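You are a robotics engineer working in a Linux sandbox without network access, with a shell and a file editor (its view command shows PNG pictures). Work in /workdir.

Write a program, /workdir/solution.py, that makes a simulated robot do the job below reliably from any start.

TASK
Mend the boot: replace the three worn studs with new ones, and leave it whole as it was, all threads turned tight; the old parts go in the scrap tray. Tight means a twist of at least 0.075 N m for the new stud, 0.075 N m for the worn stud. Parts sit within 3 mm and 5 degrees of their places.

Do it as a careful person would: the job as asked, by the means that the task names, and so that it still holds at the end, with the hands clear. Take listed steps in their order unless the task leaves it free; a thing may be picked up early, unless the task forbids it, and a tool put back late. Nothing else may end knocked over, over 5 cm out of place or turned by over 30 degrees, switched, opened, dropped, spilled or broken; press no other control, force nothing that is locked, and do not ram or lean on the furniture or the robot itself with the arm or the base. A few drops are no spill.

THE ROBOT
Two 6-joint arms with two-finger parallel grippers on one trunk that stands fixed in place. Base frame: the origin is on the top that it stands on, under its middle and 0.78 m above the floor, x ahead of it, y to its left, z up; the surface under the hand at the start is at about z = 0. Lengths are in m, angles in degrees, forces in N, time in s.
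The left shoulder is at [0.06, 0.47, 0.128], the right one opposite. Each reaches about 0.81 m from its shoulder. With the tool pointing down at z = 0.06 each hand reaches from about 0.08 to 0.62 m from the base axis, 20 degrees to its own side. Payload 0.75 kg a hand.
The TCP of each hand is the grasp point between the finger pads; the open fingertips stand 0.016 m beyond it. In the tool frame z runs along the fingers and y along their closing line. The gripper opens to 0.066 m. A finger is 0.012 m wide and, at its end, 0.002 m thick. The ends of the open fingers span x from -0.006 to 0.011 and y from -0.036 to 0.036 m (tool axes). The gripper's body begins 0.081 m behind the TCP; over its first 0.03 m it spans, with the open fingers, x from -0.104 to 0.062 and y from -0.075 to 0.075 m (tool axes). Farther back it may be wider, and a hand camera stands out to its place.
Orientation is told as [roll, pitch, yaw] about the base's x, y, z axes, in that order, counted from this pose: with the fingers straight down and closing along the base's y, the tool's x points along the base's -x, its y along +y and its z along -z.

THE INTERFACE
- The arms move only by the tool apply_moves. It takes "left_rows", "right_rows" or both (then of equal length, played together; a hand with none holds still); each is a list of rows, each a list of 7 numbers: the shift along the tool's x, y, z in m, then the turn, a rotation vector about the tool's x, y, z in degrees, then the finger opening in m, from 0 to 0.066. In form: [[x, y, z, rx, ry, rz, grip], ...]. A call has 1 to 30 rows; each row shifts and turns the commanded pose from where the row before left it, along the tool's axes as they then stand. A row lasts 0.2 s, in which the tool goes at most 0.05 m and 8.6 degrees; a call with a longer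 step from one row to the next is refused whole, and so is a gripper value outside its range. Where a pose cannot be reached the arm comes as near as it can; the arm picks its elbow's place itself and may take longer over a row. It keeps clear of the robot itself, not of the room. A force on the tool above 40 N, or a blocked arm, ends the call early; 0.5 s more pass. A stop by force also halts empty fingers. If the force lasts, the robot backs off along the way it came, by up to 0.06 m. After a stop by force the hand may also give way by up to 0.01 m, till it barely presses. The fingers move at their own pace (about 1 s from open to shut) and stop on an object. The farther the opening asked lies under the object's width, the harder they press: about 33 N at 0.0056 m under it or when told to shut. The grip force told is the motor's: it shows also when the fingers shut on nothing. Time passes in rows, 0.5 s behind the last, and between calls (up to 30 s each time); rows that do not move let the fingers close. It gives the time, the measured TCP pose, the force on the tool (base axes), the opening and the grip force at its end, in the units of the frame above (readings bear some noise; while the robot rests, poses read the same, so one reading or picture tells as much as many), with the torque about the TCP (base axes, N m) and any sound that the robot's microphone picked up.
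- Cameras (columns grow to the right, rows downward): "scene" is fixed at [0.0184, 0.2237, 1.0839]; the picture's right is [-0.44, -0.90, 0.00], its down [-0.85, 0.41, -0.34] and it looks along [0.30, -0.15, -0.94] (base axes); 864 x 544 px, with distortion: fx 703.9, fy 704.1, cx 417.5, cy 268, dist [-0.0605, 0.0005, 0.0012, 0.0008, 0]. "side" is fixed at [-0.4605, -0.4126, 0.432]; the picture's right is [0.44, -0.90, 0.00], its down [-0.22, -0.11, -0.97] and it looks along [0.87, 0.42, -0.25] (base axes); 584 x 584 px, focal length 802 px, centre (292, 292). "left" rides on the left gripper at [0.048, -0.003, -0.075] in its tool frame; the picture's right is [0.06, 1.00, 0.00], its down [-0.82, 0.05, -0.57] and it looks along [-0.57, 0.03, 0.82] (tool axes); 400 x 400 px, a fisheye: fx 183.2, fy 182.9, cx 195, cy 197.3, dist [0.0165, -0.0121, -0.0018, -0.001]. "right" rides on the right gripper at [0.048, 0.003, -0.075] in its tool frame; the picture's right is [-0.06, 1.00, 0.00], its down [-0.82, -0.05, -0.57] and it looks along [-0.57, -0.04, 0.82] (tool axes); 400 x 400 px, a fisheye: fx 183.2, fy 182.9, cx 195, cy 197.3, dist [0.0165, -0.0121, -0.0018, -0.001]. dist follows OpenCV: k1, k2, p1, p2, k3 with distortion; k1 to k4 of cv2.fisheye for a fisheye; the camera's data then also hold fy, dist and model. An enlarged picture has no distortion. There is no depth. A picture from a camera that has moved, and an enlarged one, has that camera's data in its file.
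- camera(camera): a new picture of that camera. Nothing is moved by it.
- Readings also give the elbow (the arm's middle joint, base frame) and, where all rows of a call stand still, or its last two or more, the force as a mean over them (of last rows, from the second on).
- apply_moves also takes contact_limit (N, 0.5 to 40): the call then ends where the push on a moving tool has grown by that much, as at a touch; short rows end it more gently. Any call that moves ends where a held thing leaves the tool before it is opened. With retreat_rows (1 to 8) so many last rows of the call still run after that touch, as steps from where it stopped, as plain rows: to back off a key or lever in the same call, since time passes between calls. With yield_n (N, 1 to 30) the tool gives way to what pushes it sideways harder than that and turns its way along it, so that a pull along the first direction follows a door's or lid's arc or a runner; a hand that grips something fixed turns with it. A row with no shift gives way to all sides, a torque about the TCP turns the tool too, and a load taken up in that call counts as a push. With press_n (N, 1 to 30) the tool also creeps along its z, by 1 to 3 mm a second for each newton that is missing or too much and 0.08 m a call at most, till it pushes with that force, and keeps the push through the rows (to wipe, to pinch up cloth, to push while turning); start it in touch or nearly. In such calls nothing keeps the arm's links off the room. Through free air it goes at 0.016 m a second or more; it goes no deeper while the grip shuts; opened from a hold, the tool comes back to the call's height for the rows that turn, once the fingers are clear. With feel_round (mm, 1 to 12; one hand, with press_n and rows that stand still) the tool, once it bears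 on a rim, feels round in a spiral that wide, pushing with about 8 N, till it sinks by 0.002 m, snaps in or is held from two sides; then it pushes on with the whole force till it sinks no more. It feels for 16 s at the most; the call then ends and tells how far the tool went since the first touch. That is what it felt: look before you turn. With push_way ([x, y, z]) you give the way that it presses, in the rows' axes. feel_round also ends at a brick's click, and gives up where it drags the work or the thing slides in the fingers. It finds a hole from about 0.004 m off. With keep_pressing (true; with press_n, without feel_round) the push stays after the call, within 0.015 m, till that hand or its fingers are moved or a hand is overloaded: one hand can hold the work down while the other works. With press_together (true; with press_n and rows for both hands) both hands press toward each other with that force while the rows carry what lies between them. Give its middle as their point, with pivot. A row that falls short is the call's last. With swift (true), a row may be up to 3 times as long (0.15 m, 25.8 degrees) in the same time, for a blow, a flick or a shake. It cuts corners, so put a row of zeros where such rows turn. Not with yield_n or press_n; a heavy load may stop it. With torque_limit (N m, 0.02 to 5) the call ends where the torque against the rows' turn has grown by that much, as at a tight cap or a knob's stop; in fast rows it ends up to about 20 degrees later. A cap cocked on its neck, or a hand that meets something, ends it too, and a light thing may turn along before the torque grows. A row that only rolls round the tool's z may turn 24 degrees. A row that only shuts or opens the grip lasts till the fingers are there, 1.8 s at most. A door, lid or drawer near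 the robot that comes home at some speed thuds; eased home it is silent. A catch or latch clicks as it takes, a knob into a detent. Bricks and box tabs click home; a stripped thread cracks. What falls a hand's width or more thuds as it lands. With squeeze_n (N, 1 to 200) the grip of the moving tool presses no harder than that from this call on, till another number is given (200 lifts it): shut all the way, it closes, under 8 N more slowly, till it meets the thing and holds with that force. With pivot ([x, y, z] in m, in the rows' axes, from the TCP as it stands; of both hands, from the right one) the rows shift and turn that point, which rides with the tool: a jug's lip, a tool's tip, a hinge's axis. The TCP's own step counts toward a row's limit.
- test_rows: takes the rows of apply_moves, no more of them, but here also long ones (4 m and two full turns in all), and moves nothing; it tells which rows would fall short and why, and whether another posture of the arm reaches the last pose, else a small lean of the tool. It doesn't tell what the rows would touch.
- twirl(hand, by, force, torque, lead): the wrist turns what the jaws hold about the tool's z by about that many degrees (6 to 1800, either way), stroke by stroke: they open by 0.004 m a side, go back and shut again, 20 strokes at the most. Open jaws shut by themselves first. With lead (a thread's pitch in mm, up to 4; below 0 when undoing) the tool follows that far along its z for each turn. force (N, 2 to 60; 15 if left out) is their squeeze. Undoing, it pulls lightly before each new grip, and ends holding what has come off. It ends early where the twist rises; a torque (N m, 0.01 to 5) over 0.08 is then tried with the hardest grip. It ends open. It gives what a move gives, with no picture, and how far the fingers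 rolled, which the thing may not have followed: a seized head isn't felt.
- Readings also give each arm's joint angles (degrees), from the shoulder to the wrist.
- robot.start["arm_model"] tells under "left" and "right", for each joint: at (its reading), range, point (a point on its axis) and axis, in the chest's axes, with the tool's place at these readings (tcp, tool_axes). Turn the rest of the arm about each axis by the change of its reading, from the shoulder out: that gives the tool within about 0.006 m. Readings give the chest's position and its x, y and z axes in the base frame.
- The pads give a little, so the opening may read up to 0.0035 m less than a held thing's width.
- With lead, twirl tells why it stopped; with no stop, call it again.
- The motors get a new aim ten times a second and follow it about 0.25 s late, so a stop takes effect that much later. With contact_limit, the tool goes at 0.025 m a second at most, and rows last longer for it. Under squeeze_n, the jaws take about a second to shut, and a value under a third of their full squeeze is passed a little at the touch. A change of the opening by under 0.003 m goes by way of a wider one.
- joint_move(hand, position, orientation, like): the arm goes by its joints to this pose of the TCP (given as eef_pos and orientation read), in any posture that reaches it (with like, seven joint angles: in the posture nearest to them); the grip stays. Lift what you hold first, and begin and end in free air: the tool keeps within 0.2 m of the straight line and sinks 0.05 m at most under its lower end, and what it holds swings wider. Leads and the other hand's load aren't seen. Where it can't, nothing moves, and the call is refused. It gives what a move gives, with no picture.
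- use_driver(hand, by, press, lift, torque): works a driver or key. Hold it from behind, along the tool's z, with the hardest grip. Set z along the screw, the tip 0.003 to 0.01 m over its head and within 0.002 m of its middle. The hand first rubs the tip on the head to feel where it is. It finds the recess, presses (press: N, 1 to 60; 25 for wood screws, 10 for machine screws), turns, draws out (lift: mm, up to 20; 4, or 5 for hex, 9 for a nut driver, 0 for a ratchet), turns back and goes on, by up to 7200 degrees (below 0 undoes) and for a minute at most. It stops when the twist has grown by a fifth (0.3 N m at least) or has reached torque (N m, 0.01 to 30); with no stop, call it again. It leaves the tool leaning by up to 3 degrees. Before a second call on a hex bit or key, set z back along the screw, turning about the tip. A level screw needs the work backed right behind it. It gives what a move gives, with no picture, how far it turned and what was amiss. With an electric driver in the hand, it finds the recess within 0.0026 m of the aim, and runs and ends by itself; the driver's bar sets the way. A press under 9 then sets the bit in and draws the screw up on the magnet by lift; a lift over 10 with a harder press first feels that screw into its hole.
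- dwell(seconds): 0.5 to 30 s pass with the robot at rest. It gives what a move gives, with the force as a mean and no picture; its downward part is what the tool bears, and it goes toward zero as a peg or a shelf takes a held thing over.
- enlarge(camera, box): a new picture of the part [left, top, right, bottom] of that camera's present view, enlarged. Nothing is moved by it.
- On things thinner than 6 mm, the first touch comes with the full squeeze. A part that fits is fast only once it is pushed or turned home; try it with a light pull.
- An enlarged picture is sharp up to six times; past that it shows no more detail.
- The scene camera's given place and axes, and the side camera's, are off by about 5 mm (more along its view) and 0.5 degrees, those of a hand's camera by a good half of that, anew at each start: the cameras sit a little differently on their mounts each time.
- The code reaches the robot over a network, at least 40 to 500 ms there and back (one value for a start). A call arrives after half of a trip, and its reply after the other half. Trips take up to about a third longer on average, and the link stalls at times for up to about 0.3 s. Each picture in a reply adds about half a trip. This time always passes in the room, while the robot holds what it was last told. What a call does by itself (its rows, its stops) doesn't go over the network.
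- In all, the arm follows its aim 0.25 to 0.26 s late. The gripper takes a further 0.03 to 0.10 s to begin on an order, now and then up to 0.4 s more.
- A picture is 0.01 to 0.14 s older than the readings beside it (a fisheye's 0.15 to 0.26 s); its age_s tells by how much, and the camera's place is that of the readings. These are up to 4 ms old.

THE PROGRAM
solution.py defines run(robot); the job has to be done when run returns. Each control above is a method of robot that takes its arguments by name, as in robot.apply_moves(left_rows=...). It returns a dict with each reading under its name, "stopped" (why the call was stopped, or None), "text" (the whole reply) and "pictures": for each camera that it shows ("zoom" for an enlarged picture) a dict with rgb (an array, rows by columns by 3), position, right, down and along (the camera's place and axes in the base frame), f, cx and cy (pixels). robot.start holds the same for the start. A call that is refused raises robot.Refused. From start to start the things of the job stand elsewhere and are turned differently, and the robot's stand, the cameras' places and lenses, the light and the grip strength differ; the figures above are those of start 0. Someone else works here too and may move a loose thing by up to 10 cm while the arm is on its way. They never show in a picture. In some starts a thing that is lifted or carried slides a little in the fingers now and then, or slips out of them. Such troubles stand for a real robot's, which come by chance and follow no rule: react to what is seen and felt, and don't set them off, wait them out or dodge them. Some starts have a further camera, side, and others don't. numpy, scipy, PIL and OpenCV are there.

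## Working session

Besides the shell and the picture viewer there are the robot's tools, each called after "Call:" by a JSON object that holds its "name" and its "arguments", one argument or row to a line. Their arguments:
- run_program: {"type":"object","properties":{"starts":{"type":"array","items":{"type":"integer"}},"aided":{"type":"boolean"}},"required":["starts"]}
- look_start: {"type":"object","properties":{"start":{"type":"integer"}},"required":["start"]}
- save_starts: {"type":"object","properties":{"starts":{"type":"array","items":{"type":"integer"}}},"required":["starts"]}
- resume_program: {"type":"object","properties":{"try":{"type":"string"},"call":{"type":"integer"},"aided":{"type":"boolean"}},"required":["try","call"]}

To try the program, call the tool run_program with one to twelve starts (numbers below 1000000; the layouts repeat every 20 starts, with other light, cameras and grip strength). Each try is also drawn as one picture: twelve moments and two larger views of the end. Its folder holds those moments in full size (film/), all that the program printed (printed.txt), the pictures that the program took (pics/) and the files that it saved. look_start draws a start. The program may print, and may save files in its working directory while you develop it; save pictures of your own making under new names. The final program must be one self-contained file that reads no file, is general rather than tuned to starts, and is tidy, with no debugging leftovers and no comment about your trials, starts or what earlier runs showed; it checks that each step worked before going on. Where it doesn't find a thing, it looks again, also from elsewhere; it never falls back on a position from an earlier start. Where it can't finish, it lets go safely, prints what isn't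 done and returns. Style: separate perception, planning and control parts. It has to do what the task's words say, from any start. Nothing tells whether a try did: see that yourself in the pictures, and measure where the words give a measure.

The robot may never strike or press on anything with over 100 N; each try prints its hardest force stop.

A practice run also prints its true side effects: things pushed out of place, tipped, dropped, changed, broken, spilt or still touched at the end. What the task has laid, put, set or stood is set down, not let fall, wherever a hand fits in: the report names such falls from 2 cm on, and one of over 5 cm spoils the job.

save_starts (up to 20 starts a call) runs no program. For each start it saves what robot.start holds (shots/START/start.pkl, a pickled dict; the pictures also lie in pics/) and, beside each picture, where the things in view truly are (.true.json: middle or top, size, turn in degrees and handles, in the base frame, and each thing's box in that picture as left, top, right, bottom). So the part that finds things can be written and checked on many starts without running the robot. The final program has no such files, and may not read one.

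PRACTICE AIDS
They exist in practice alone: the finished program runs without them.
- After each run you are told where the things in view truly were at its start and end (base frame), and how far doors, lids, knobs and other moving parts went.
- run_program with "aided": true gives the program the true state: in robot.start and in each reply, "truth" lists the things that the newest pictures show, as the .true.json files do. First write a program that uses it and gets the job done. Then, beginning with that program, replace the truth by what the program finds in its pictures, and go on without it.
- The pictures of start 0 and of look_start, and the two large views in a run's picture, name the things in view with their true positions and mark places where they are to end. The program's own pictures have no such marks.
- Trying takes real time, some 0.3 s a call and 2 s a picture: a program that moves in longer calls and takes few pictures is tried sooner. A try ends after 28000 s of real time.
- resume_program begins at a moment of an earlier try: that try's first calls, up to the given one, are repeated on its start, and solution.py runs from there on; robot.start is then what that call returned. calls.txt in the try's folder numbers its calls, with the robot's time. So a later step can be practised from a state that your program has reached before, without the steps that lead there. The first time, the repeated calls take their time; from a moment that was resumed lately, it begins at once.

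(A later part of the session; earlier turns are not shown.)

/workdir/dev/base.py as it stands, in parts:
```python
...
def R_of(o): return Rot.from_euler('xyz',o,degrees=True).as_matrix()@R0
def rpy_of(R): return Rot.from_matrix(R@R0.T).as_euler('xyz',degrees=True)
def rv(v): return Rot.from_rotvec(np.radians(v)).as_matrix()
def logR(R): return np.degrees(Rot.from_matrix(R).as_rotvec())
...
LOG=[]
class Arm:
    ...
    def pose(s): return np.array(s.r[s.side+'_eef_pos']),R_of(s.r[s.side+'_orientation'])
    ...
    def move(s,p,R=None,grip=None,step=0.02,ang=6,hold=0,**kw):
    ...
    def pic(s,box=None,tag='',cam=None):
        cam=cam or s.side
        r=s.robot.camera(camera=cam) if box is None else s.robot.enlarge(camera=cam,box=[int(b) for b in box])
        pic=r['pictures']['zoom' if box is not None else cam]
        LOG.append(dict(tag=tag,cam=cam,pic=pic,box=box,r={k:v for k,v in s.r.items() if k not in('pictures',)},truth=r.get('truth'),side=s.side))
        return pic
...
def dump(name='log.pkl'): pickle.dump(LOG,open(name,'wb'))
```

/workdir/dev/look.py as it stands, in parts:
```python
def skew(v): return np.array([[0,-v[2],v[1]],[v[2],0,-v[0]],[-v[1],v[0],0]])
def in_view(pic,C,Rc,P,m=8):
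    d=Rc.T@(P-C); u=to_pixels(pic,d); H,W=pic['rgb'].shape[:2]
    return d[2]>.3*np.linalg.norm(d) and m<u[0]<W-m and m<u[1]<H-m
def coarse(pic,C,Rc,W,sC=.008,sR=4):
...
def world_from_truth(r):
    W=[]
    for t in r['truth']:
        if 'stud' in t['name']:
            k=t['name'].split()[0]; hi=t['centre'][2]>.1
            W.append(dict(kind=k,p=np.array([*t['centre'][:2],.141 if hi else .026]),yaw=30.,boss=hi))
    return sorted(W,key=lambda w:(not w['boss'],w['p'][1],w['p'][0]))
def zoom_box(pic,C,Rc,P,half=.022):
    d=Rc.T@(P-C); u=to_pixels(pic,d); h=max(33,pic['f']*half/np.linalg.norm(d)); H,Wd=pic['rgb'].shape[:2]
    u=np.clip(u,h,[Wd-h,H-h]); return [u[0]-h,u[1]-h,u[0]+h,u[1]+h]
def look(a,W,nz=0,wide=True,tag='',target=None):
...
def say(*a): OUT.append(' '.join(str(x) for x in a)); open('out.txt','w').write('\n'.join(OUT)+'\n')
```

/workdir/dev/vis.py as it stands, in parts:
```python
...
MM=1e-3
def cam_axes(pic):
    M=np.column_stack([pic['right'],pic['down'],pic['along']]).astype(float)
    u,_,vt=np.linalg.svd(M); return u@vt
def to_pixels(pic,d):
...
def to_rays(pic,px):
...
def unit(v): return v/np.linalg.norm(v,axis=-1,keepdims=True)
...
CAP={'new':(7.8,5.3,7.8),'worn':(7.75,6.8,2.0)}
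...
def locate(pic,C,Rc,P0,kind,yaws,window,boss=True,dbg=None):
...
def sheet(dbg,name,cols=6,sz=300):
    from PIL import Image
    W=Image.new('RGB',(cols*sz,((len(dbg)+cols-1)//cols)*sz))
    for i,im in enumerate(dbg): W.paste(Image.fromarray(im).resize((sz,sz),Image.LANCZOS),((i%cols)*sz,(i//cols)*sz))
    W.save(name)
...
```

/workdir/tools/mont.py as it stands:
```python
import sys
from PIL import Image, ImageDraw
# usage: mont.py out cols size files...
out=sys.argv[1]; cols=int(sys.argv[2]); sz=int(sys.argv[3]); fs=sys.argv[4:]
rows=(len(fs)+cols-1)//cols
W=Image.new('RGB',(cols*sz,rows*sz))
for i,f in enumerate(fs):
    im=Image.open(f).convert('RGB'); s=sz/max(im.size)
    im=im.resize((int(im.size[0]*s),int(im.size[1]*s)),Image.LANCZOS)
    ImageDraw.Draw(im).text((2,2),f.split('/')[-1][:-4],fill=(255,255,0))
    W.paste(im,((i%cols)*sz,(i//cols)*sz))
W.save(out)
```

```bash
cd /workdir; cat > dev/t2.py <<'EOF'
for f in ('base','vis','look'): exec(open(f'dev/{f}.py').read())
L=pickle.load(open('runs/004_start1/log.pkl','rb'))
dbg=[];O=[]
for l in L:
    if l['tag']!='z': continue
    w=l['W'][l['id']]; C,Rc=l['pose']
    o=locate(l['pic'],C,Rc,w['p'],w['kind'],[w['yaw']],3,w['boss'],dbg); o.update(id=l['id'],w=w,r=l['r'],side=l['side'],pic={k:v for k,v in l['pic'].items() if k!='rgb'}); O.append(o)
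pickle.dump(O,open('dev/O.pkl','wb'))
sheet(dbg[5:17]+dbg[-24:],'pics/m.png',cols=9,sz=220)
for kind in ('new','worn'):
  for lab in range(6):
    v=np.concatenate([(o['off']*np.sign((o['n']*o['u']).sum(1))/o['scale'])[(o['lab']==lab)&(o['wt']>.3)] for o in O if o['w']['kind']==kind and o['score']>.3]); print(kind,lab,len(v),np.median(v).round(3),v.std().round(3))
  print(np.median([o['size'] for o in O if o['w']['kind']==kind]))
print(np.round([o['score'] for o in O],2))
EOF
time python3 dev/t2.py
```

```text
new 0 1723 0.09 0.18
new 1 583 0.028 0.219
new 2 1370 -0.109 0.182
new 3 378 0.166 0.282
new 4 478 -0.055 0.161
new 5 634 -0.077 0.233
-0.0012704862926662295
worn 0 1203 0.01 0.222
worn 1 581 -0.004 0.21
worn 2 845 -0.069 0.202
worn 3 66 0.094 0.197
worn 4 655 -0.003 0.163
worn 5 475 -0.007 0.202
-0.007387243417331671
[0.54 0.63 0.63 0.66 0.72 0.76 0.58 0.64 0.48 0.68 0.78 0.62 0.67 0.69 0.56 0.66 0.49 0.74 0.61 0.57 0.69 0.48 0.69 0.74 0.58 0.69 0.48 0.68 0.74 0.56 0.67
 0.49 0.67 0.75 0.82 0.6  0.61 0.75 0.69 0.75 0.57 0.52 0.64 0.7  0.23 0.26 0.12 0.37 0.24 0.74 0.54 0.6  0.79 0.65 0.67 0.77 0.83 0.71 0.65 0.67 0.75 0.75
 0.66 0.66 0.75 0.67 0.68 0.71 0.65 0.68 0.71 0.7  0.7  0.47 0.65 0.66 0.64]
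real	0m10.761s
user	0m9.944s
sys	0m0.632s
```

View /workdir/pics/m.png

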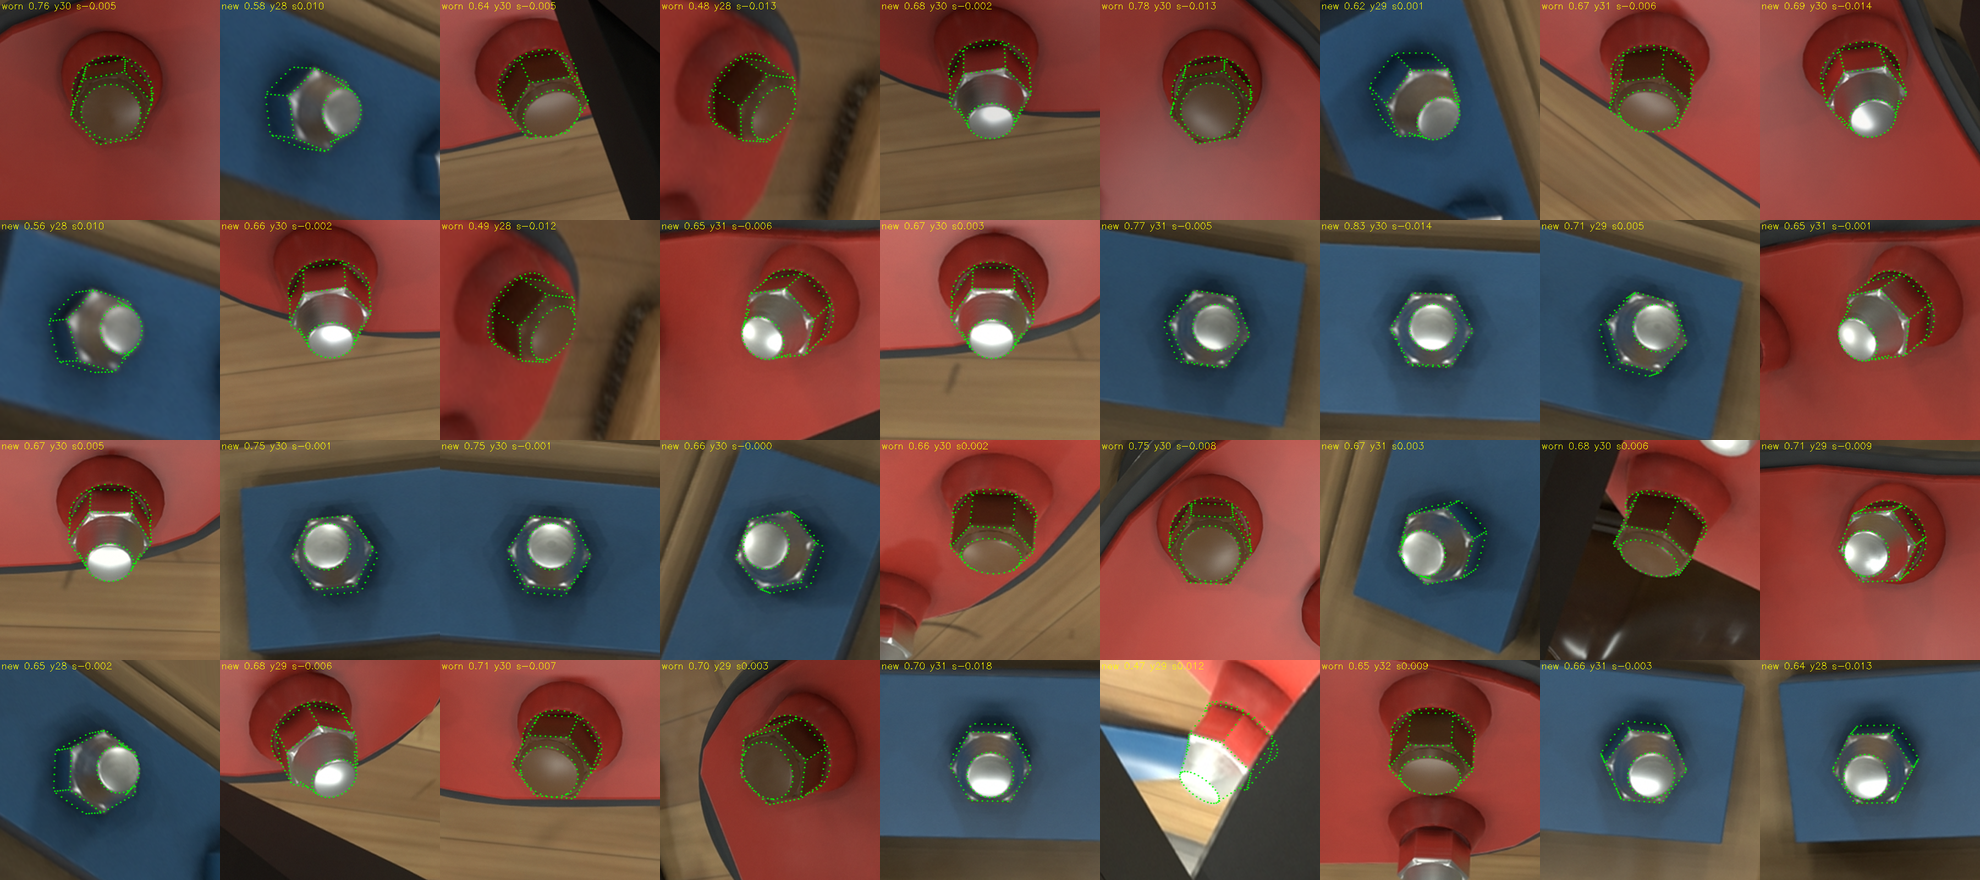

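```bash
cd /workdir; cat > dev/kin.py <<'EOF'
J6=[0,1,3,4,5,6]
def chain(m,q,base=np.array([0,0,.128])):
    """axes & points at q, tool pose"""
    R=np.eye(3); t=np.zeros(3); pts=[];axs=[]
    for j in J6:
        p=R@np.array(m['point'][j])+t; a=R@unit(np.array(m['axis'][j],float)); pts.append(p+base); axs.append(a)
        D=rv(a*(q[j]-m['at'][j])); R=D@R; t=D@(t-p)+p
    A=np.array(m['tool_axes']).T; u,_,vt=np.linalg.svd(A)
    return np.array(pts),np.array(axs),R@np.array(m['tcp'])+t+base,R@u@vt
def warp(pts,axs,d):
    R=np.eye(3); t=np.zeros(3)
    for p,a,x in zip(pts,axs,d):
        D=rv(a*x); t=R@(p-D@p)+t; R=R@D
    return R,t
EOF
cat > dev/t3.py <<'EOF'
for f in ('base','vis','look','kin'): exec(open(f'dev/{f}.py').read())
O=[o for o in pickle.load(open('dev/O.pkl','rb')) if o['score']>.475]
am=pickle.load(open('shots/1/start.pkl','rb'))['arm_model']
for o in O:
    h=o['side']; r=o['r']; o['pts'],o['axs'],p,R=chain(am[h],r[h+'_joint angles'])
    o['p']=np.array(r[h+'_eef_pos']); o['R']=R_of(r[h+'_orientation']); o['Rc']=cam_axes(o['pic'])
    o['fk']=np.r_[(p-o['p'])*1e3,logR(R@o['R'].T)]
    # gravity torque proxies
    P=o['pts']; com=[(P[1]+P[2])/2,(P[2]+P[4])/2,P[5]]; m=[.8,.7,.8]; first=[0,0,1,2,2,2]
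    o['tau']=np.array([sum(mm*9.81*o['axs'][j]@np.cross(c-P[j],[0,0,-1]) for mm,c in list(zip(m,com))[first[j]:]) for j in range(6)])
    o['mount']=np.r_[o['R'].T@(o['pic']['position']-o['p'])*1e3]
print('fk',np.abs([o['fk'] for o in O]).max(0)); print('mount',np.mean([o['mount'] for o in O if o['side']=='right'],0),np.std([o['mount'] for o in O if o['side']=='right'],0))
def fit(flex,pix,free):
    def res(x,raw=False):
        out=[]
        for o in O:
            y=x[:18] if o['side']=='right' else x[18:36]
            d=y[:6]+y[6:12]*o['tau']*flex
            D,t=warp(o['pts'],o['axs'],d)
            C=D@(o['pic']['position']+o['R']@y[12:15]*MM)+t; Rc=D@o['Rc']@rv(y[15:18])
            P=o['w']['p']+o['ref']+x[36+3*o['id']:39+3*o['id']]*MM
            ray=o['ray'] if not pix else to_rays(o['pic'],to_pixels(o['pic'],o['ray'])+x[-1])
            v=(P-C)@Rc; out.append((v-ray*np.linalg.norm(v))/MM)
        out=np.array(out)
        if raw: return out
        pr=np.r_[np.full(6,4),np.full(6,1),np.full(3,3),np.full(3,.4)]
        return np.r_[out.ravel()/.15,x[:36]/np.r_[pr,pr],x[36:63]/free,x[-1]]
    s=least_squares(res,np.zeros(64),loss='soft_l1',max_nfev=15); x=s.x; e=np.linalg.norm(res(x,True),axis=1)
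    print('flex',flex,'rms',np.sqrt((e**2).mean()).round(3),'pix',x[-1]); print(x[:36].reshape(6,6).round(2)); print(x[36:63].reshape(9,3).T.round(2)); print(e.round(2))
fit(0,0,.3); fit(1,1,.3)
EOF
time python3 dev/t3.py
```

```text
fk [0.6306 0.6279 0.6148 0.1077 0.1069 0.0993]
mount [ 47.554    3.4366 -75.4172] [0.2804 0.2334 0.1957]
flex 0 rms 0.86 pix 0.0
[[ 0.34 -0.64 -0.07  1.48 -1.42  2.42]
 [-0.    0.   -0.   -0.   -0.    0.  ]
 [ 1.1  -0.07 -0.07  0.12 -0.55  2.59]
 [ 0.04 -0.45 -0.04  0.88 -0.14 -1.6 ]
 [ 0.   -0.   -0.   -0.   -0.   -0.  ]
 [ 1.54  0.82 -0.15  0.96 -0.6   0.51]]
[[ 0.64 -0.05  0.71 -0.06  0.09  0.01 -0.1  -0.19  0.07]
 [ 0.14  0.37 -0.26 -0.05 -0.16 -0.29  0.04  0.03  0.01]
 [ 0.25 -0.1  -0.11  0.08  0.01 -0.03  0.09  0.12 -0.11]]
[0.84 0.55 0.4  0.25 0.29 0.1  0.89 0.27 0.2  0.08 1.71 0.46 0.32 1.18 0.6  0.08 0.04 0.14 0.19 0.84 0.23 0.21 0.05 0.21 0.92 0.04 0.32 0.24 0.1  0.6  0.18
 0.07 0.25 0.06 0.76 1.84 0.76 0.76 0.12 0.98 1.17 0.1  0.48 1.03 1.19 1.24 1.04 0.67 0.21 0.23 0.5  0.37 0.5  0.34 0.51 0.15 0.07 1.17 0.36 1.86 1.32 1.58
 1.74 0.24 2.16 2.42 2.25 0.41 0.34 0.51 0.36]
flex 1 rms 2.968 pix 0.20313187157050255
[[ 0.18 -0.09 -0.17  1.26 -0.55  1.5 ]
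 [ 0.    0.02 -0.39  0.    0.02  0.  ]
 [ 0.14  0.02  0.05  0.45 -0.04  1.79]
 [ 0.67 -0.09  0.    0.4   0.11 -0.54]
 [-0.   -0.08  0.08  0.    0.05 -0.  ]
 [ 0.14 -0.03 -0.03  0.48 -0.5   0.32]]
[[ 0.24  0.1   0.13  0.04 -0.19 -0.07  0.06 -0.03 -0.03]
 [ 0.05  0.1  -0.16  0.15  0.05  0.01 -0.18 -0.05 -0.03]
 [ 0.08  0.09 -0.03  0.08  0.   -0.05 -0.1  -0.02 -0.01]]
[5.25 1.87 3.35 1.06 2.23 3.72 3.25 1.97 1.78 3.47 4.14 3.81 1.8  2.03 2.45 3.45 2.05 3.48 1.9  2.26 3.67 1.81 1.92 3.69 2.36 3.49 1.71 2.   3.74 2.5  3.4
 2.   1.77 3.62 1.83 3.52 2.51 3.34 2.13 5.76 1.18 1.56 4.07 5.86 0.85 8.21 5.37 0.86 1.89 0.96 0.56 0.49 0.37 0.82 0.45 0.39 0.5  3.15 2.42 4.76 2.09 1.14
 3.42 3.27 0.5  3.21 3.66 2.36 1.82 1.84 2.89]
real	0m25.795s
user	0m28.433s
sys	0m0.128s
```

```bash
cd /workdir; python3 - <<'EOF'
s=open('dev/t3.py').read()
s=s.replace("s=least_squares(res,np.zeros(64),loss='soft_l1',max_nfev=15); x=s.x;","x=gn(res,np.zeros(64));")
s=s.replace("def fit(flex","""def gn(f,x):
    for it in range(4):
        r=f(x); J=np.array([(f(x+1e-3*e)-r)/1e-3 for e in np.eye(len(x))]).T
        dx=np.zeros(len(x)); w=np.ones(len(r))
        for k in range(6):
            dx=-np.linalg.lstsq(J*w[:,None],r*w,rcond=None)[0]; w=(1+((r+J@dx)/3)**2)**-.5; w[-64:]=1
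        x=x+dx
    return x
def fit(flex""")
s=s.replace("fit(0,0,.3); fit(1,1,.3)","fit(0,1,.3); fit(1,1,.3)")
open('dev/t3.py','w').write(s)
EOF
time python3 dev/t3.py
```

```text
fk [0.6306 0.6279 0.6148 0.1077 0.1069 0.0993]
mount [ 47.554    3.4366 -75.4172] [0.2804 0.2334 0.1957]
flex 0 rms 0.383 pix -0.5433824222790334
[[ 0.01 -0.75  0.27  2.02 -1.55  4.76]
 [ 0.    0.    0.    0.    0.   -0.  ]
 [ 3.29 -0.   -2.14 -0.29  0.4   0.53]
 [-0.44  0.29 -0.38  1.5   0.24 -2.59]
 [-0.   -0.    0.    0.    0.   -0.  ]
 [ 6.4  -0.49 -2.84 -0.4  -0.19 -0.1 ]]
[[ 0.42  0.16  0.46  0.59  0.24  0.12 -0.18 -0.11 -0.14]
 [ 0.11  0.04  0.13  0.03  0.06 -0.13  0.3   0.18  0.22]
 [ 0.05  0.01  0.11 -0.06  0.31 -0.28  0.4  -0.01 -0.09]]
[0.26 0.52 0.23 0.28 0.36 0.07 0.41 0.17 0.05 0.16 0.7  1.24 0.21 0.73 0.18 0.03 0.24 0.15 0.05 0.07 0.17 0.13 0.16 0.16 0.15 0.07 0.11 0.13 0.09 0.27 0.28
 0.19 0.19 0.17 0.15 0.92 0.13 0.24 0.15 0.61 0.52 0.33 0.47 0.76 1.25 0.71 1.1  0.13 0.19 0.04 0.06 0.05 0.11 0.23 0.09 0.13 0.23 0.18 0.17 0.05 0.1  0.37
 0.19 0.1  0.19 0.23 0.07 0.21 0.09 0.23 0.11]
flex 1 rms 0.249 pix -0.029860258516365475
[[ 0.06 -3.17  0.52  1.87 -1.79  4.74]
 [ 0.    0.25  0.05 -0.38  1.19 -0.  ]
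 [ 2.7   1.22  1.06 -0.02  0.05  0.26]
 [-0.39 -0.07 -1.53  1.44  0.32 -2.57]
 [-0.    0.01  0.33  0.22  0.44  0.  ]
 [ 6.03 -0.68 -0.44 -0.28 -0.18 -0.11]]
[[ 0.23  0.1   0.26  0.32 -0.01 -0.01 -0.21 -0.09 -0.02]
 [-0.   -0.05  0.03 -0.04  0.06 -0.04  0.15  0.1   0.11]
 [ 0.09 -0.12  0.02  0.    0.19 -0.27  0.05 -0.11  0.27]]
[0.19 0.67 0.28 0.32 0.48 0.08 0.19 0.01 0.06 0.02 0.44 0.02 0.15 0.32 0.11 0.13 0.22 0.22 0.12 0.07 0.22 0.1  0.18 0.17 0.21 0.1  0.19 0.05 0.11 0.29 0.27
 0.18 0.3  0.23 0.11 0.18 0.07 0.13 0.18 0.1  0.43 0.14 0.13 0.07 1.22 0.26 0.26 0.1  0.03 0.07 0.04 0.06 0.13 0.16 0.17 0.17 0.2  0.09 0.1  0.1  0.05 0.26
 0.13 0.21 0.13 0.18 0.03 0.11 0.09 0.19 0.16]
real	0m9.812s
user	0m10.725s
sys	0m0.176s
```

```bash
cd /workdir; cat > dev/est.py <<'EOF'
def cross(a,b):
    return np.stack([a[...,1]*b[...,2]-a[...,2]*b[...,1],a[...,2]*b[...,0]-a[...,0]*b[...,2],a[...,0]*b[...,1]-a[...,1]*b[...,0]],-1)
def rot(axis,deg):
    K=skew(axis); a=np.radians(deg); return np.eye(3)+np.sin(a)*K+(1-np.cos(a))*K@K
class Chain:
    def __init__(s,start,side):
        m=start['arm_model'][side]; base=np.array(start['chest position'])
        s.q0=np.array(m['at'])[J6]; s.lim=np.array(m['range'])[J6]
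        s.pts=np.array(m['point'])[J6]+base; s.axs=unit(np.array(m['axis'],float)[J6]); s.tcp=np.array(m['tcp'])+base
        u,_,vt=np.linalg.svd(np.array(m['tool_axes']).T); s.R=u@vt
    def fk(s,q):
        R=np.eye(3); t=np.zeros(3); P=[];A=[]
        for p0,a0,d in zip(s.pts,s.axs,q-s.q0):
            p=R@p0+t; a=R@a0; P.append(p);A.append(a); D=rot(a,d); R=D@R; t=D@(t-p)+p
        return R@s.tcp+t,R@s.R,np.array(P),np.array(A)
    def ik(s,p,R,q):
        q=np.array(q,float)
        for _ in range(40):
            pk,Rk,P,A=s.fk(q); e=np.r_[p-pk,.2*np.radians(logR(R@Rk.T))]
            if np.linalg.norm(e)<2e-6: break
            J=np.vstack([cross(A,pk-P).T,.2*A.T]); d=np.degrees(np.linalg.solve(J.T@J+1e-6*np.eye(6),J.T@e))
            q=q+d*min(1,15/abs(d).max()); q[2]=max(q[2],13)
        return q,np.linalg.norm(e)
    def loads(s,P,A):
        com=[(P[1]+P[2])/2,(P[2]+P[4])/2,P[5]]
        return np.array([sum(7.5*cross(A[j],c-P[j])[2]*0+7.5*A[j]@cross(c-P[j],np.array([0,0,-1.])) for c in com[k:]) for j,k in enumerate([0,0,1,2,2,2])])
class Survey:
    def __init__(s,start):
        s.x=np.zeros(0); s.x0=np.zeros(0); s.sg=np.zeros(0); s.ix={}; s.looks=[]; s.direct=[]; s.chain={}; s.mount={}
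        for h in ('left','right'):
            s.chain[h]=Chain(start,h); pic=start['pictures'][h]; R=R_of(start[h+'_orientation'])
            s.mount[h]=(R.T@(pic['position']-start[h+'_eef_pos']),R.T@cam_axes(pic))
            s.add((h,'bias'),np.zeros(6),[1,1.5,1.5,2.5,2.5,3.5]); s.add((h,'flex'),np.zeros(6),[.01,.25,.3,.6,.6,.01])
            s.add((h,'mount'),np.zeros(6),[.003]*3+[.35]*3)
    def add(s,key,x0,sg):
        n=len(s.x); s.ix[key]=np.arange(n,n+len(x0)); s.x=np.r_[s.x,x0]; s.x0=np.r_[s.x0,x0]; s.sg=np.r_[s.sg,sg]
    def get(s,key): return s.x[s.ix[key]]
    def point(s,w): return np.r_[s.get(('xy',w['id'])),s.get(('z',w['level']))]
    def warp(s,h,q):
        _,_,P,A=s.chain[h].fk(q); tau=s.chain[h].loads(P,A); d=s.get((h,'bias'))+s.get((h,'flex'))*tau
        R=np.eye(3); t=np.zeros(3)
        for p,a,x in zip(P,A,d):
            D=rot(a,x); t=R@(p-D@p)+t; R=R@D
        return R,t,P@R.T*0+P,A,tau
    def tool(s,h,r):
        D,t,*_=s.warp(h,np.array(r[h+'_joint angles'])[J6]); return D@r[h+'_eef_pos']+t,D@R_of(r[h+'_orientation'])
    def new_look(s,h,r):
        l=dict(h=h,q=np.array(r[h+'_joint angles'])[J6],p=np.array(r[h+'_eef_pos']),R=R_of(r[h+'_orientation']),obs={},key=('look',len(s.looks)))
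        s.add(l['key'],np.zeros(6),[.0002]*3+[.1]*3); s.looks.append(l); return l
    def camera(s,l):
        J=np.zeros((6,len(s.x))); e=s.get(l['key']); k=np.pi/180; h=l['h']
        J[:,s.ix[l['key']]]=np.diag([1,1,1,k,k,k])
        if h=='scene': return l['p']+e[:3],rv(e[3:])@l['R'],J
        D,t,P,A,tau=s.warp(h,l['q']); m=s.get((h,'mount')); R=D@l['R']
        C=D@l['p']+t+R@(s.mount[h][0]+m[:3])+e[:3]; Rc=rv(e[3:])@R@rv(m[3:])@s.mount[h][1]
        C0=l['p']+l['R']@(s.mount[h][0]+m[:3])
        G=np.vstack([cross(A,C0-P).T,A.T])*k
        J[:,s.ix[h,'bias']]=G; J[:,s.ix[h,'flex']]=G*tau
        J[:3,s.ix[h,'mount'][:3]]=R; J[3:,s.ix[h,'mount'][3:]]=R*k
        return C,Rc,J
    def bearing(s,cam,w,ref,B=None):
        C,Rc,J=cam; v=s.point(w)+ref-C; D=np.linalg.norm(v); z=v/D
        G=np.hstack([-B/D,B@skew(z)])@J
        G[:,np.r_[s.ix['xy',w['id']],s.ix['z',w['level']]]]+=B/D
        return B@z,G
    def solve(s,its=3):
        for _ in range(its):
            rows=[np.diag(1/s.sg)]; rhs=[(s.x0-s.x)/s.sg]
            for key,val,W in s.direct:
                G=np.zeros((len(W),len(s.x))); G[:,s.ix[key]]=W; rows.append(G); rhs.append(W@(val-s.get(key)))
            n0=sum(map(len,rhs)); seen=[]
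            for l in s.looks:
                if not l['obs']: continue
                cam=s.camera(l)
                for o in l['obs'].values():
                    d=cam[1]@o['ray']; a=unit(cross(d,cam[1][:,1])); B=np.array([a,cross(d,a)])
                    y,G=s.bearing(cam,o['w'],o['ref'],B); rows.append(G/o['sig']); rhs.append(-y/o['sig']); seen.append(o)
            A=np.vstack(rows)*s.sg; b=np.concatenate(rhs); w=np.ones(len(b))
            for k in range(5):
                H=(A*w[:,None]).T@A; dx=np.linalg.solve(H,A.T@(w*b)); e=np.linalg.norm((b-A@dx)[n0:].reshape(-1,2),axis=1)
                w[n0:]=np.repeat(1/(1+(e/2.5)**2),2)
            s.x=s.x+dx*s.sg
        for o,ee in zip(seen,e): o['res']=ee
        s.cov=np.linalg.inv(H)*np.outer(s.sg,s.sg)
def blank(side):
    return
class Hand(Arm):
    """relative moves to true poses"""
    def __init__(s,robot,side,S):
        Arm.__init__(s,robot,side); s.S=S; s.ch=S.chain[side]; s.seen=False
    def q(s): return np.array(s.r[s.side+'_joint angles'])[J6]
    def true(s): return s.S.tool(s.side,s.r)
    def to_read(s,p,R):
        q=s.q()
        for _ in range(3):
            D,t,*_=s.S.warp(s.side,q); pr,Rr=D.T@(p-t),D.T@R; q,e=s.ch.ik(pr,Rr,q)
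        return pr,Rr,q,e
    def rel(s,d,w=np.zeros(3),grip=None,step=.02,ang=7,hold=0,**kw):
        s.cp,s.cR=s.pose(); return s.move(s.cp+d,rv(w)@s.cR,grip,step,ang,hold,**kw)
    def goto(s,p,R,grip=None,n=1,tol=.0007,**kw):
        for i in range(n):
            pr,Rr,q,e=s.to_read(np.array(p),R); p0,R0_=s.pose()
            if i and np.linalg.norm(pr-p0)<tol: break
            s.rel(pr-p0,logR(Rr@R0_.T),grip,**kw)
        pt,Rt=s.true(); say('goto',i+1,'err',np.round((pt-p)*1e3,1),np.round(logR(Rt@R.T),1),'ik',round(e*1e3,1),'q',s.q())
    def st(s,tag=''):
        r=s.r;h=s.side; pt,Rt=s.true()
        say(tag,'t',r['t'],'true',np.round(pt*1e3,1),np.round(rpy_of(Rt),1),'F',r[h+'_contact_force'],'T',r[h+'_ft_torque'],'g',r[h+'_grip_width'],r[h+'_gripper_force'],'stop',r['stopped'])
def survey_look(a,W,nz=0,target=None):
    S=a.S; a.rel(np.zeros(3),hold=1); l=S.new_look(a.side,a.r); pic=a.pic(tag='full'); a.full=pic
    for w in W: w['p']=S.point(w)
    C,Rc,_=S.camera(l)
    if not a.seen: C,Rc,v=coarse(pic,C,Rc,W)
    def take(pc,w,sig,win):
        o=locate(pc,C,Rc,S.point(w),w['kind'],[w['yaw']],win,w['boss'])
        if o['score']>(.27 if pc is pic else .45): l['obs'][w['id']]=dict(w=w,ray=o['ray'],ref=o['ref'],sig=sig,score=o['score'])
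    for w in W:
        if w['kind'] in CAP and in_view(pic,C,Rc,w['p']): take(pic,w,.4/183,4)
    S.solve(); C,Rc,_=S.camera(l); obs=l['obs']; a.seen=True
    chosen=[target] if target in obs else []
    while len(chosen)<min(nz,len(obs)):
        chosen.append(max([i for i in obs if i not in chosen],key=lambda i:obs[i]['score']*min([np.linalg.norm(obs[i]['ray']-obs[j]['ray']) for j in chosen]+[1])))
    for i in chosen[:nz]:
        z=a.pic(zoom_box(pic,C,Rc,W[i]['p']+[0,0,.008]),tag='z'); take(z,W[i],.0006,3)
    S.solve(); C,Rc,_=S.camera(l); a.cam=(C,Rc); h=a.side
    say('  look',{i:round(float(o['res']),1) for i,o in obs.items()},'resid',np.round(S.get(l['key'])*[1e3,1e3,1e3,1,1,1],2),'mount',np.round(S.get((h,'mount'))*[1e3,1e3,1e3,1,1,1],1),'sd',np.round(np.sqrt(np.diag(S.cov))[S.ix[h,'mount'][:3]]*1e3,1))
def truth_survey(start):
    S=Survey(start); W=world_from_truth(start)
    S.add(('z','boot'),[.141],[.0002]); S.add(('z','rack'),[.026],[.0003])
    for i,w in enumerate(W): w['id']=i; w['level']='boot' if w['boss'] else 'rack'; S.add(('xy',i),w['p'][:2],[.0002]*2)
    return S,W
def near(r,p,rad=.03):
    return [(t['name'][:4],t['centre'],t['yaw'],t['tilt']) for t in r.get('truth',[]) if 'stud' in t['name'] and np.linalg.norm(np.array(t['centre'][:2])-p[:2])<rad]
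def extra(r): return ' | '.join(l for l in r['text'].split('\n') if not l.startswith(('left_','right_','chest','t:','right joints','left joints')))
EOF
cat > dev/e3.py <<'EOF'
import os
def run(robot):
    S,W=truth_survey(robot.start); say(os.getcwd(),os.path.exists('/workdir/dev'))
    a=Hand(robot,'right',S); P=W[0]['p']; say(P)
    for yaw in (-60,90,30):
        a.goto(P+[0,0,.08],R_of([0,0,yaw]),.066); survey_look(a,W,3,0)
    a.goto(P+[0,0,.12],R_of([12,-12,30]),.066); survey_look(a,W,3,0)
    a.goto(P+[0,0,.06],R_of([0,0,30]),.066); survey_look(a,W,3,0)
    for g in (.066,.045,.025,.012):
        a.rel(np.zeros(3),grip=g,hold=3); a.pic([95,100,295,300],tag='fing'); 
    a.pic([150,130,240,220],tag='fing')
    a.goto(P+[0,0,.04],R_of([0,0,30]),.03,n=5); survey_look(a,W,1,0)
    a.goto(P+[0,0,.0185],R_of([0,0,30]),.03,n=5,step=.005); a.st('down'); survey_look(a,W,1,0)
    a.pic([355,300,455,400],cam='side')
    pickle.dump((S,W),open('state.pkl','wb')); dump()
    a.rel(np.zeros(3),grip=0,squeeze_n=15); a.st('shut'); a.pic([150,130,240,220])
    for k in range(6):
        a.r=robot.twirl(hand='right',by=-360,lead=-1.0); a.st('twirl'); say(extra(a.r)); a.pic([355,300,455,400],cam='side'); say(near({'truth':LOG[-1]['truth']},P))
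        if a.r['right_grip_width']<.02: break
    a.rel(np.array([0,0,.03]),grip=0,step=.005); a.st('up'); a.pic([150,130,240,220]); a.pic([355,280,455,380],cam='side'); say(near({'truth':LOG[-1]['truth']},P))
    dump()
EOF
cat > mk.sh <<'EOF'
cat dev/base.py dev/vis.py dev/look.py dev/kin.py dev/est.py "$@" > solution.py; python3 -m py_compile solution.py
EOF
cat > o.sh <<'EOF'
cat $(ls -d runs/*|tail -1)/out.txt
EOF
sh mk.sh dev/e3.py
```

```text
(no output)
```

Call:
{"name": "run_program", "arguments": {
  "starts": [0],
  "aided": true
}}

```text
start 0: the program crashed; ended at 48 s after 56 calls; force stops 0; side effects: none; picture: runs/005_start0/film.png
truly, at the start (base frame, m): new stud middle [0.405, 0.035, 0.148], turned 180.0 degrees; new stud middle [0.255, 0.09, 0.032], turned 180.0 degrees; new stud middle [0.255, 0.043, 0.032], turned 180.0 degrees; new stud middle [0.35, -0.091, 0.148], turned 180.0 degrees; new stud middle [0.412, -0.151, 0.148], turned 180.0 degrees; new stud middle [0.255, -0.004, 0.032], turned 180.0 degrees; worn stud middle [0.36, 0.035, 0.145], turned 180.0 degrees; worn stud middle [0.414, -0.091, 0.145], turned 180.0 degrees; worn stud middle [0.352, -0.151, 0.145], turned 180.0 degrees; scrap tray top [0.268, -0.19, 0.016], turned 180.0 degrees; black football boot middle [0.383, -0.071, 0.078], turned 180.0 degrees; scrap tray middle [0.268, -0.19, 0.023], turned 180.0 degrees; iron last middle [0.33, -0.07, 0.051], turned 180.0 degrees; microfibre cloth middle [0.37, 0.57, 0.006]; sponge middle [0.29, 0.3, 0.016]; nail brush middle [0.45, 0.3, 0.017], turned 10.0 degrees
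truly, at the end (base frame, m): new stud middle [0.405, 0.035, 0.148], turned 180.0 degrees; new stud middle [0.255, 0.09, 0.032], turned 180.0 degrees; new stud middle [0.255, 0.043, 0.032], turned 180.0 degrees; new stud middle [0.35, -0.091, 0.148], turned 180.0 degrees; new stud middle [0.412, -0.151, 0.148], turned 180.0 degrees; new stud middle [0.255, -0.004, 0.032], turned 180.0 degrees; worn stud middle [0.36, 0.035, 0.145], turned 180.0 degrees; worn stud middle [0.414, -0.091, 0.145], turned 180.0 degrees; worn stud middle [0.352, -0.151, 0.145], turned 180.0 degrees; scrap tray top [0.268, -0.19, 0.016], turned 180.0 degrees; black football boot middle [0.383, -0.071, 0.078], turned 180.0 degrees; scrap tray middle [0.268, -0.19, 0.023], turned 180.0 degrees; iron last middle [0.33, -0.07, 0.051], turned 180.0 degrees; loafer middle [0.36, -0.42, 0.042], turned 0.0 degrees; microfibre cloth middle [0.37, 0.57, 0.006]; middle drawer of the bench middle [0.19, -0.05, -0.127], slid to 0.0 (shut 0.0, open 0.36)
truly, parts that move: middle drawer of the bench slides from 0 (shut) to 360 (open) mm: 0 at the start, 0 to 0 on the way, 0 at the end
Traceback (most recent call last):
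  File "solution.py", line 437, in run
    pickle.dump((S,W),open('state.pkl','wb')); dump()
    ~~~~~~~~~~~^^^^^^^^^^^^^^^^^^^^^^^^^^^^^^
_pickle.PicklingError: Can't pickle <class '<run_path>.Survey'>: import of module '<run_path>' failed
```

```bash
cd /workdir; sh o.sh; ls $(ls -d runs/*|tail -1)/pics/*.png | tail -16 | xargs -n1 basename | tr '\n' ' '
```

```text
/workdir/runs/005_start0 True
[ 0.352 -0.151  0.141]
goto 1 err [-0.6  0.   5. ] [ 0.2 -0.2  0.3] ik 0.0 q [ 47.6  14.3  71.6   0.   93.8 107.3]
  look {0: 0.1, 2: 0.3, 3: 0.1, 6: 0.2} resid [ 0.   -0.01 -0.01  0.02  0.01 -0.  ] mount [-2.9 -1.2  0.9 -0.   0.2  0. ] sd [2.8 2.7 2.8]
goto 1 err [ 1.6  0.2 -6.6] [-0.6  0.7 -0.5] ik 0.0 q [ 49.3  17.   70.8  -5.8  94.4 -42. ]
  look {0: 0.5, 1: 4.4, 2: 0.9, 3: 0.5, 4: 0.3, 6: 0.1, 7: 0.6} resid [ 0.   -0.   -0.03  0.   -0.01 -0.  ] mount [-2.2 -1.7  1.2  0.2  0.1  0. ] sd [0.4 0.5 2.8]
goto 1 err [ 0.4 -0.4 -5.8] [-0.5  0.6  0.6] ik 0.0 q [49.5 16.6 71.  -5.9 94.6 17.1]
  look {0: 0.9, 1: 1.8, 3: 0.7, 6: 0.5, 7: 0.5, 8: 1.1} resid [-0.07 -0.06  0.11  0.   -0.03  0.02] mount [-2.1 -1.9  0.7  0.1  0.1  0. ] sd [0.3 0.4 2.6]
goto 1 err [-1.1  0.7  3.1] [-0.1 -0.6  0.1] ik 0.0 q [45.9  6.  77.6  2.6 83.1 12.5]
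  look {0: 0.4, 1: 2.3, 2: 1.6, 3: 0.6, 6: 1.2, 7: 0.8, 8: 0.9} resid [ 0.14 -0.12  0.09 -0.02 -0.03  0.01] mount [-1.9 -2.1 -0.2  0.1  0.1  0. ] sd [0.3 0.4 1.6]
goto 1 err [-1.3 -2.6  6.2] [ 0.9 -0.2 -0.3] ik 0.0 q [49.2 14.8 74.9 -5.4 90.9 17.8]
  look {0: 0.4, 1: 0.8, 3: 0.1, 6: 0.3, 7: 0.6, 8: 0.6} resid [-0.03  0.2  -0.07  0.01 -0.02  0.02] mount [-1.9 -1.9 -0.3  0.1  0.1  0. ] sd [0.3 0.4 1.5]
goto 5 err [-0.6  1.2  0.1] [-0.1  0.2  0.1] ik 0.0 q [49.7 16.3 77.6 -5.8 87.6 17.8]
  look {0: 0.1, 3: 1.1, 6: 0.4, 7: 0.5, 8: 0.5} resid [-0.01  0.05 -0.01  0.05  0.   -0.  ] mount [-1.9 -1.9 -0.2  0.1  0.   0. ] sd [0.3 0.4 1.5]
goto 5 err [1.1 0.7 0. ] [-0.  -0.1 -0.1] ik 0.0 q [49.6 16.8 81.2 -6.  83.4 17.9]
down t 45.7 true [ 353.1 -150.3  159.5] [-0.1 -0.1 29.9] F [0.3, -0.3, 0.9] T [-0.08, 0.15, 0.01] g 0.0301 0.0 stop None
  look {0: 0.5, 3: 0.7, 6: 0.7, 7: 0.8, 8: 0.6} resid [-0.21  0.23 -0.06  0.1   0.03  0.  ] mount [-1.9 -1.8 -0.1  0.2  0.   0. ] sd [0.3 0.4 1.3]
026_zoom.png 027_zoom.png 030_right.png 031_zoom.png 032_zoom.png 034_zoom.png 036_zoom.png 038_zoom.png 041_zoom.png 043_zoom.png 044_zoom.png 052_right.png 053_zoom.png 061_right.png 062_zoom.png 063_zoom.png 
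```

```bash
cd /workdir; d=runs/005_start0/pics; python3 tools/mont.py pics/m.png 4 450 $d/036_zoom.png $d/041_zoom.png $d/044_zoom.png $d/062_zoom.png $d/063_zoom.png $d/061_right.png; tail -3 runs/005_start0/calls.txt
```

```text
54 46.8 s camera
55 47.6 s enlarge
56 48.0 s enlarge
```

View /workdir/pics/m.png

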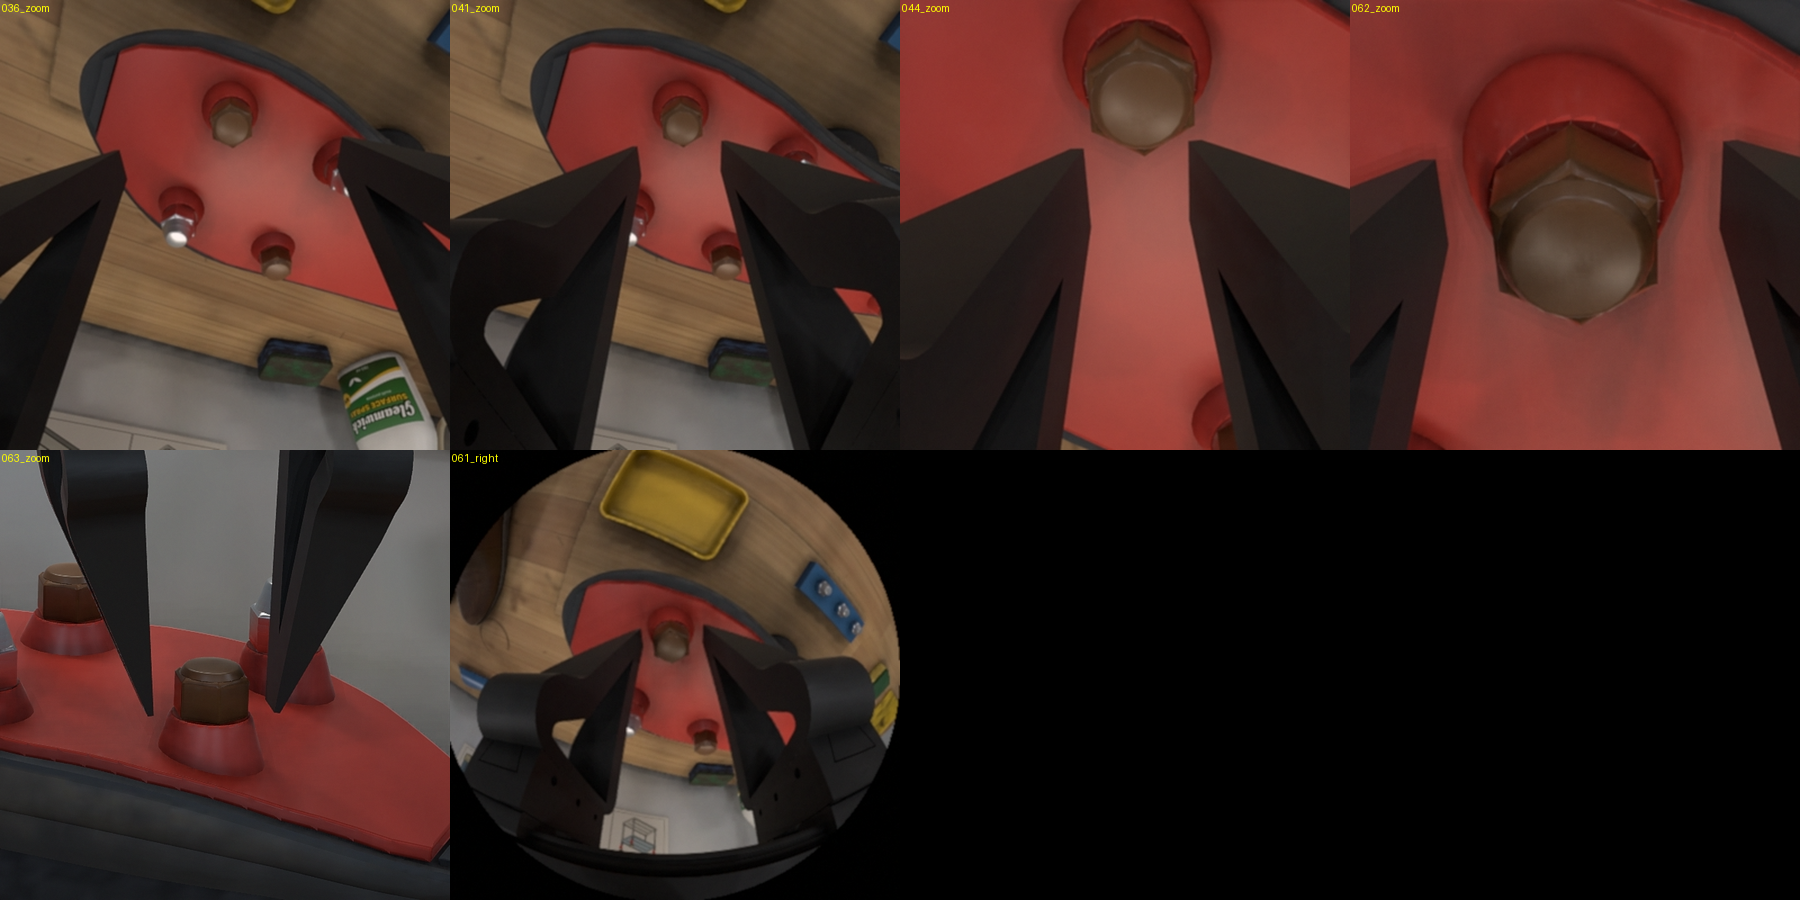

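```bash
cd /workdir; cat >> dev/est.py <<'EOF'
def save_state(S,W,name='state.pkl'): pickle.dump(({k:v for k,v in S.__dict__.items() if k!='chain'},W),open(name,'wb'))
def load_state(name,start):
    d,W=pickle.load(open(name,'rb')); S=Survey.__new__(Survey); S.__dict__.update(d)
    s0=pickle.load(open('/workdir/shots/%d/start.pkl'%start,'rb')); S.chain={h:Chain(s0,h) for h in ('left','right')}
    return S,W
EOF
sed -i "s/pickle.dump((S,W),open('state.pkl','wb'))/save_state(S,W)/" dev/e3.py; sh mk.sh dev/e3.py
```

```text
(no output)
```

Call:
{"name": "run_program", "arguments": {
  "starts": [0],
  "aided": true
}}

```text
start 0: the program ran to its end; ended at 320 s after 73 calls; force stops 0; side effects: none; picture: runs/006_start0/film.png
truly, at the start (base frame, m): new stud middle [0.405, 0.035, 0.148], turned 180.0 degrees; new stud middle [0.255, 0.09, 0.032], turned 180.0 degrees; new stud middle [0.255, 0.043, 0.032], turned 180.0 degrees; new stud middle [0.35, -0.091, 0.148], turned 180.0 degrees; new stud middle [0.412, -0.151, 0.148], turned 180.0 degrees; new stud middle [0.255, -0.004, 0.032], turned 180.0 degrees; worn stud middle [0.36, 0.035, 0.145], turned 180.0 degrees; worn stud middle [0.414, -0.091, 0.145], turned 180.0 degrees; worn stud middle [0.352, -0.151, 0.145], turned 180.0 degrees; scrap tray top [0.268, -0.19, 0.016], turned 180.0 degrees; black football boot middle [0.383, -0.071, 0.078], turned 180.0 degrees; scrap tray middle [0.268, -0.19, 0.023], turned 180.0 degrees; iron last middle [0.33, -0.07, 0.051], turned 180.0 degrees; microfibre cloth middle [0.37, 0.57, 0.006]; sponge middle [0.29, 0.3, 0.016]; nail brush middle [0.45, 0.3, 0.017], turned 10.0 degrees
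truly, at the end (base frame, m): new stud middle [0.405, 0.035, 0.148], turned -180.0 degrees; new stud middle [0.255, 0.09, 0.032], turned -180.0 degrees; new stud middle [0.255, 0.043, 0.032], turned -180.0 degrees; new stud middle [0.35, -0.091, 0.148], turned -180.0 degrees; new stud middle [0.412, -0.151, 0.148], turned -180.0 degrees; new stud middle [0.255, -0.004, 0.032], turned -180.0 degrees; worn stud middle [0.36, 0.035, 0.145], turned -180.0 degrees; worn stud middle [0.414, -0.091, 0.145], turned -180.0 degrees; worn stud middle [0.352, -0.151, 0.15], turned 27.0 degrees; scrap tray top [0.268, -0.19, 0.016], turned -180.0 degrees; black football boot middle [0.384, -0.07, 0.078], turned -180.0 degrees; scrap tray middle [0.268, -0.19, 0.023], turned -180.0 degrees; iron last middle [0.33, -0.07, 0.051], turned -180.0 degrees; loafer middle [0.36, -0.42, 0.042], turned 0.0 degrees; microfibre cloth middle [0.37, 0.57, 0.006]; sponge middle [0.29, 0.3, 0.016]
truly, parts that move: middle drawer of the bench slides from 0 (shut) to 360 (open) mm: 0 at the start, 0 to 0 on the way, 0 at the end
```

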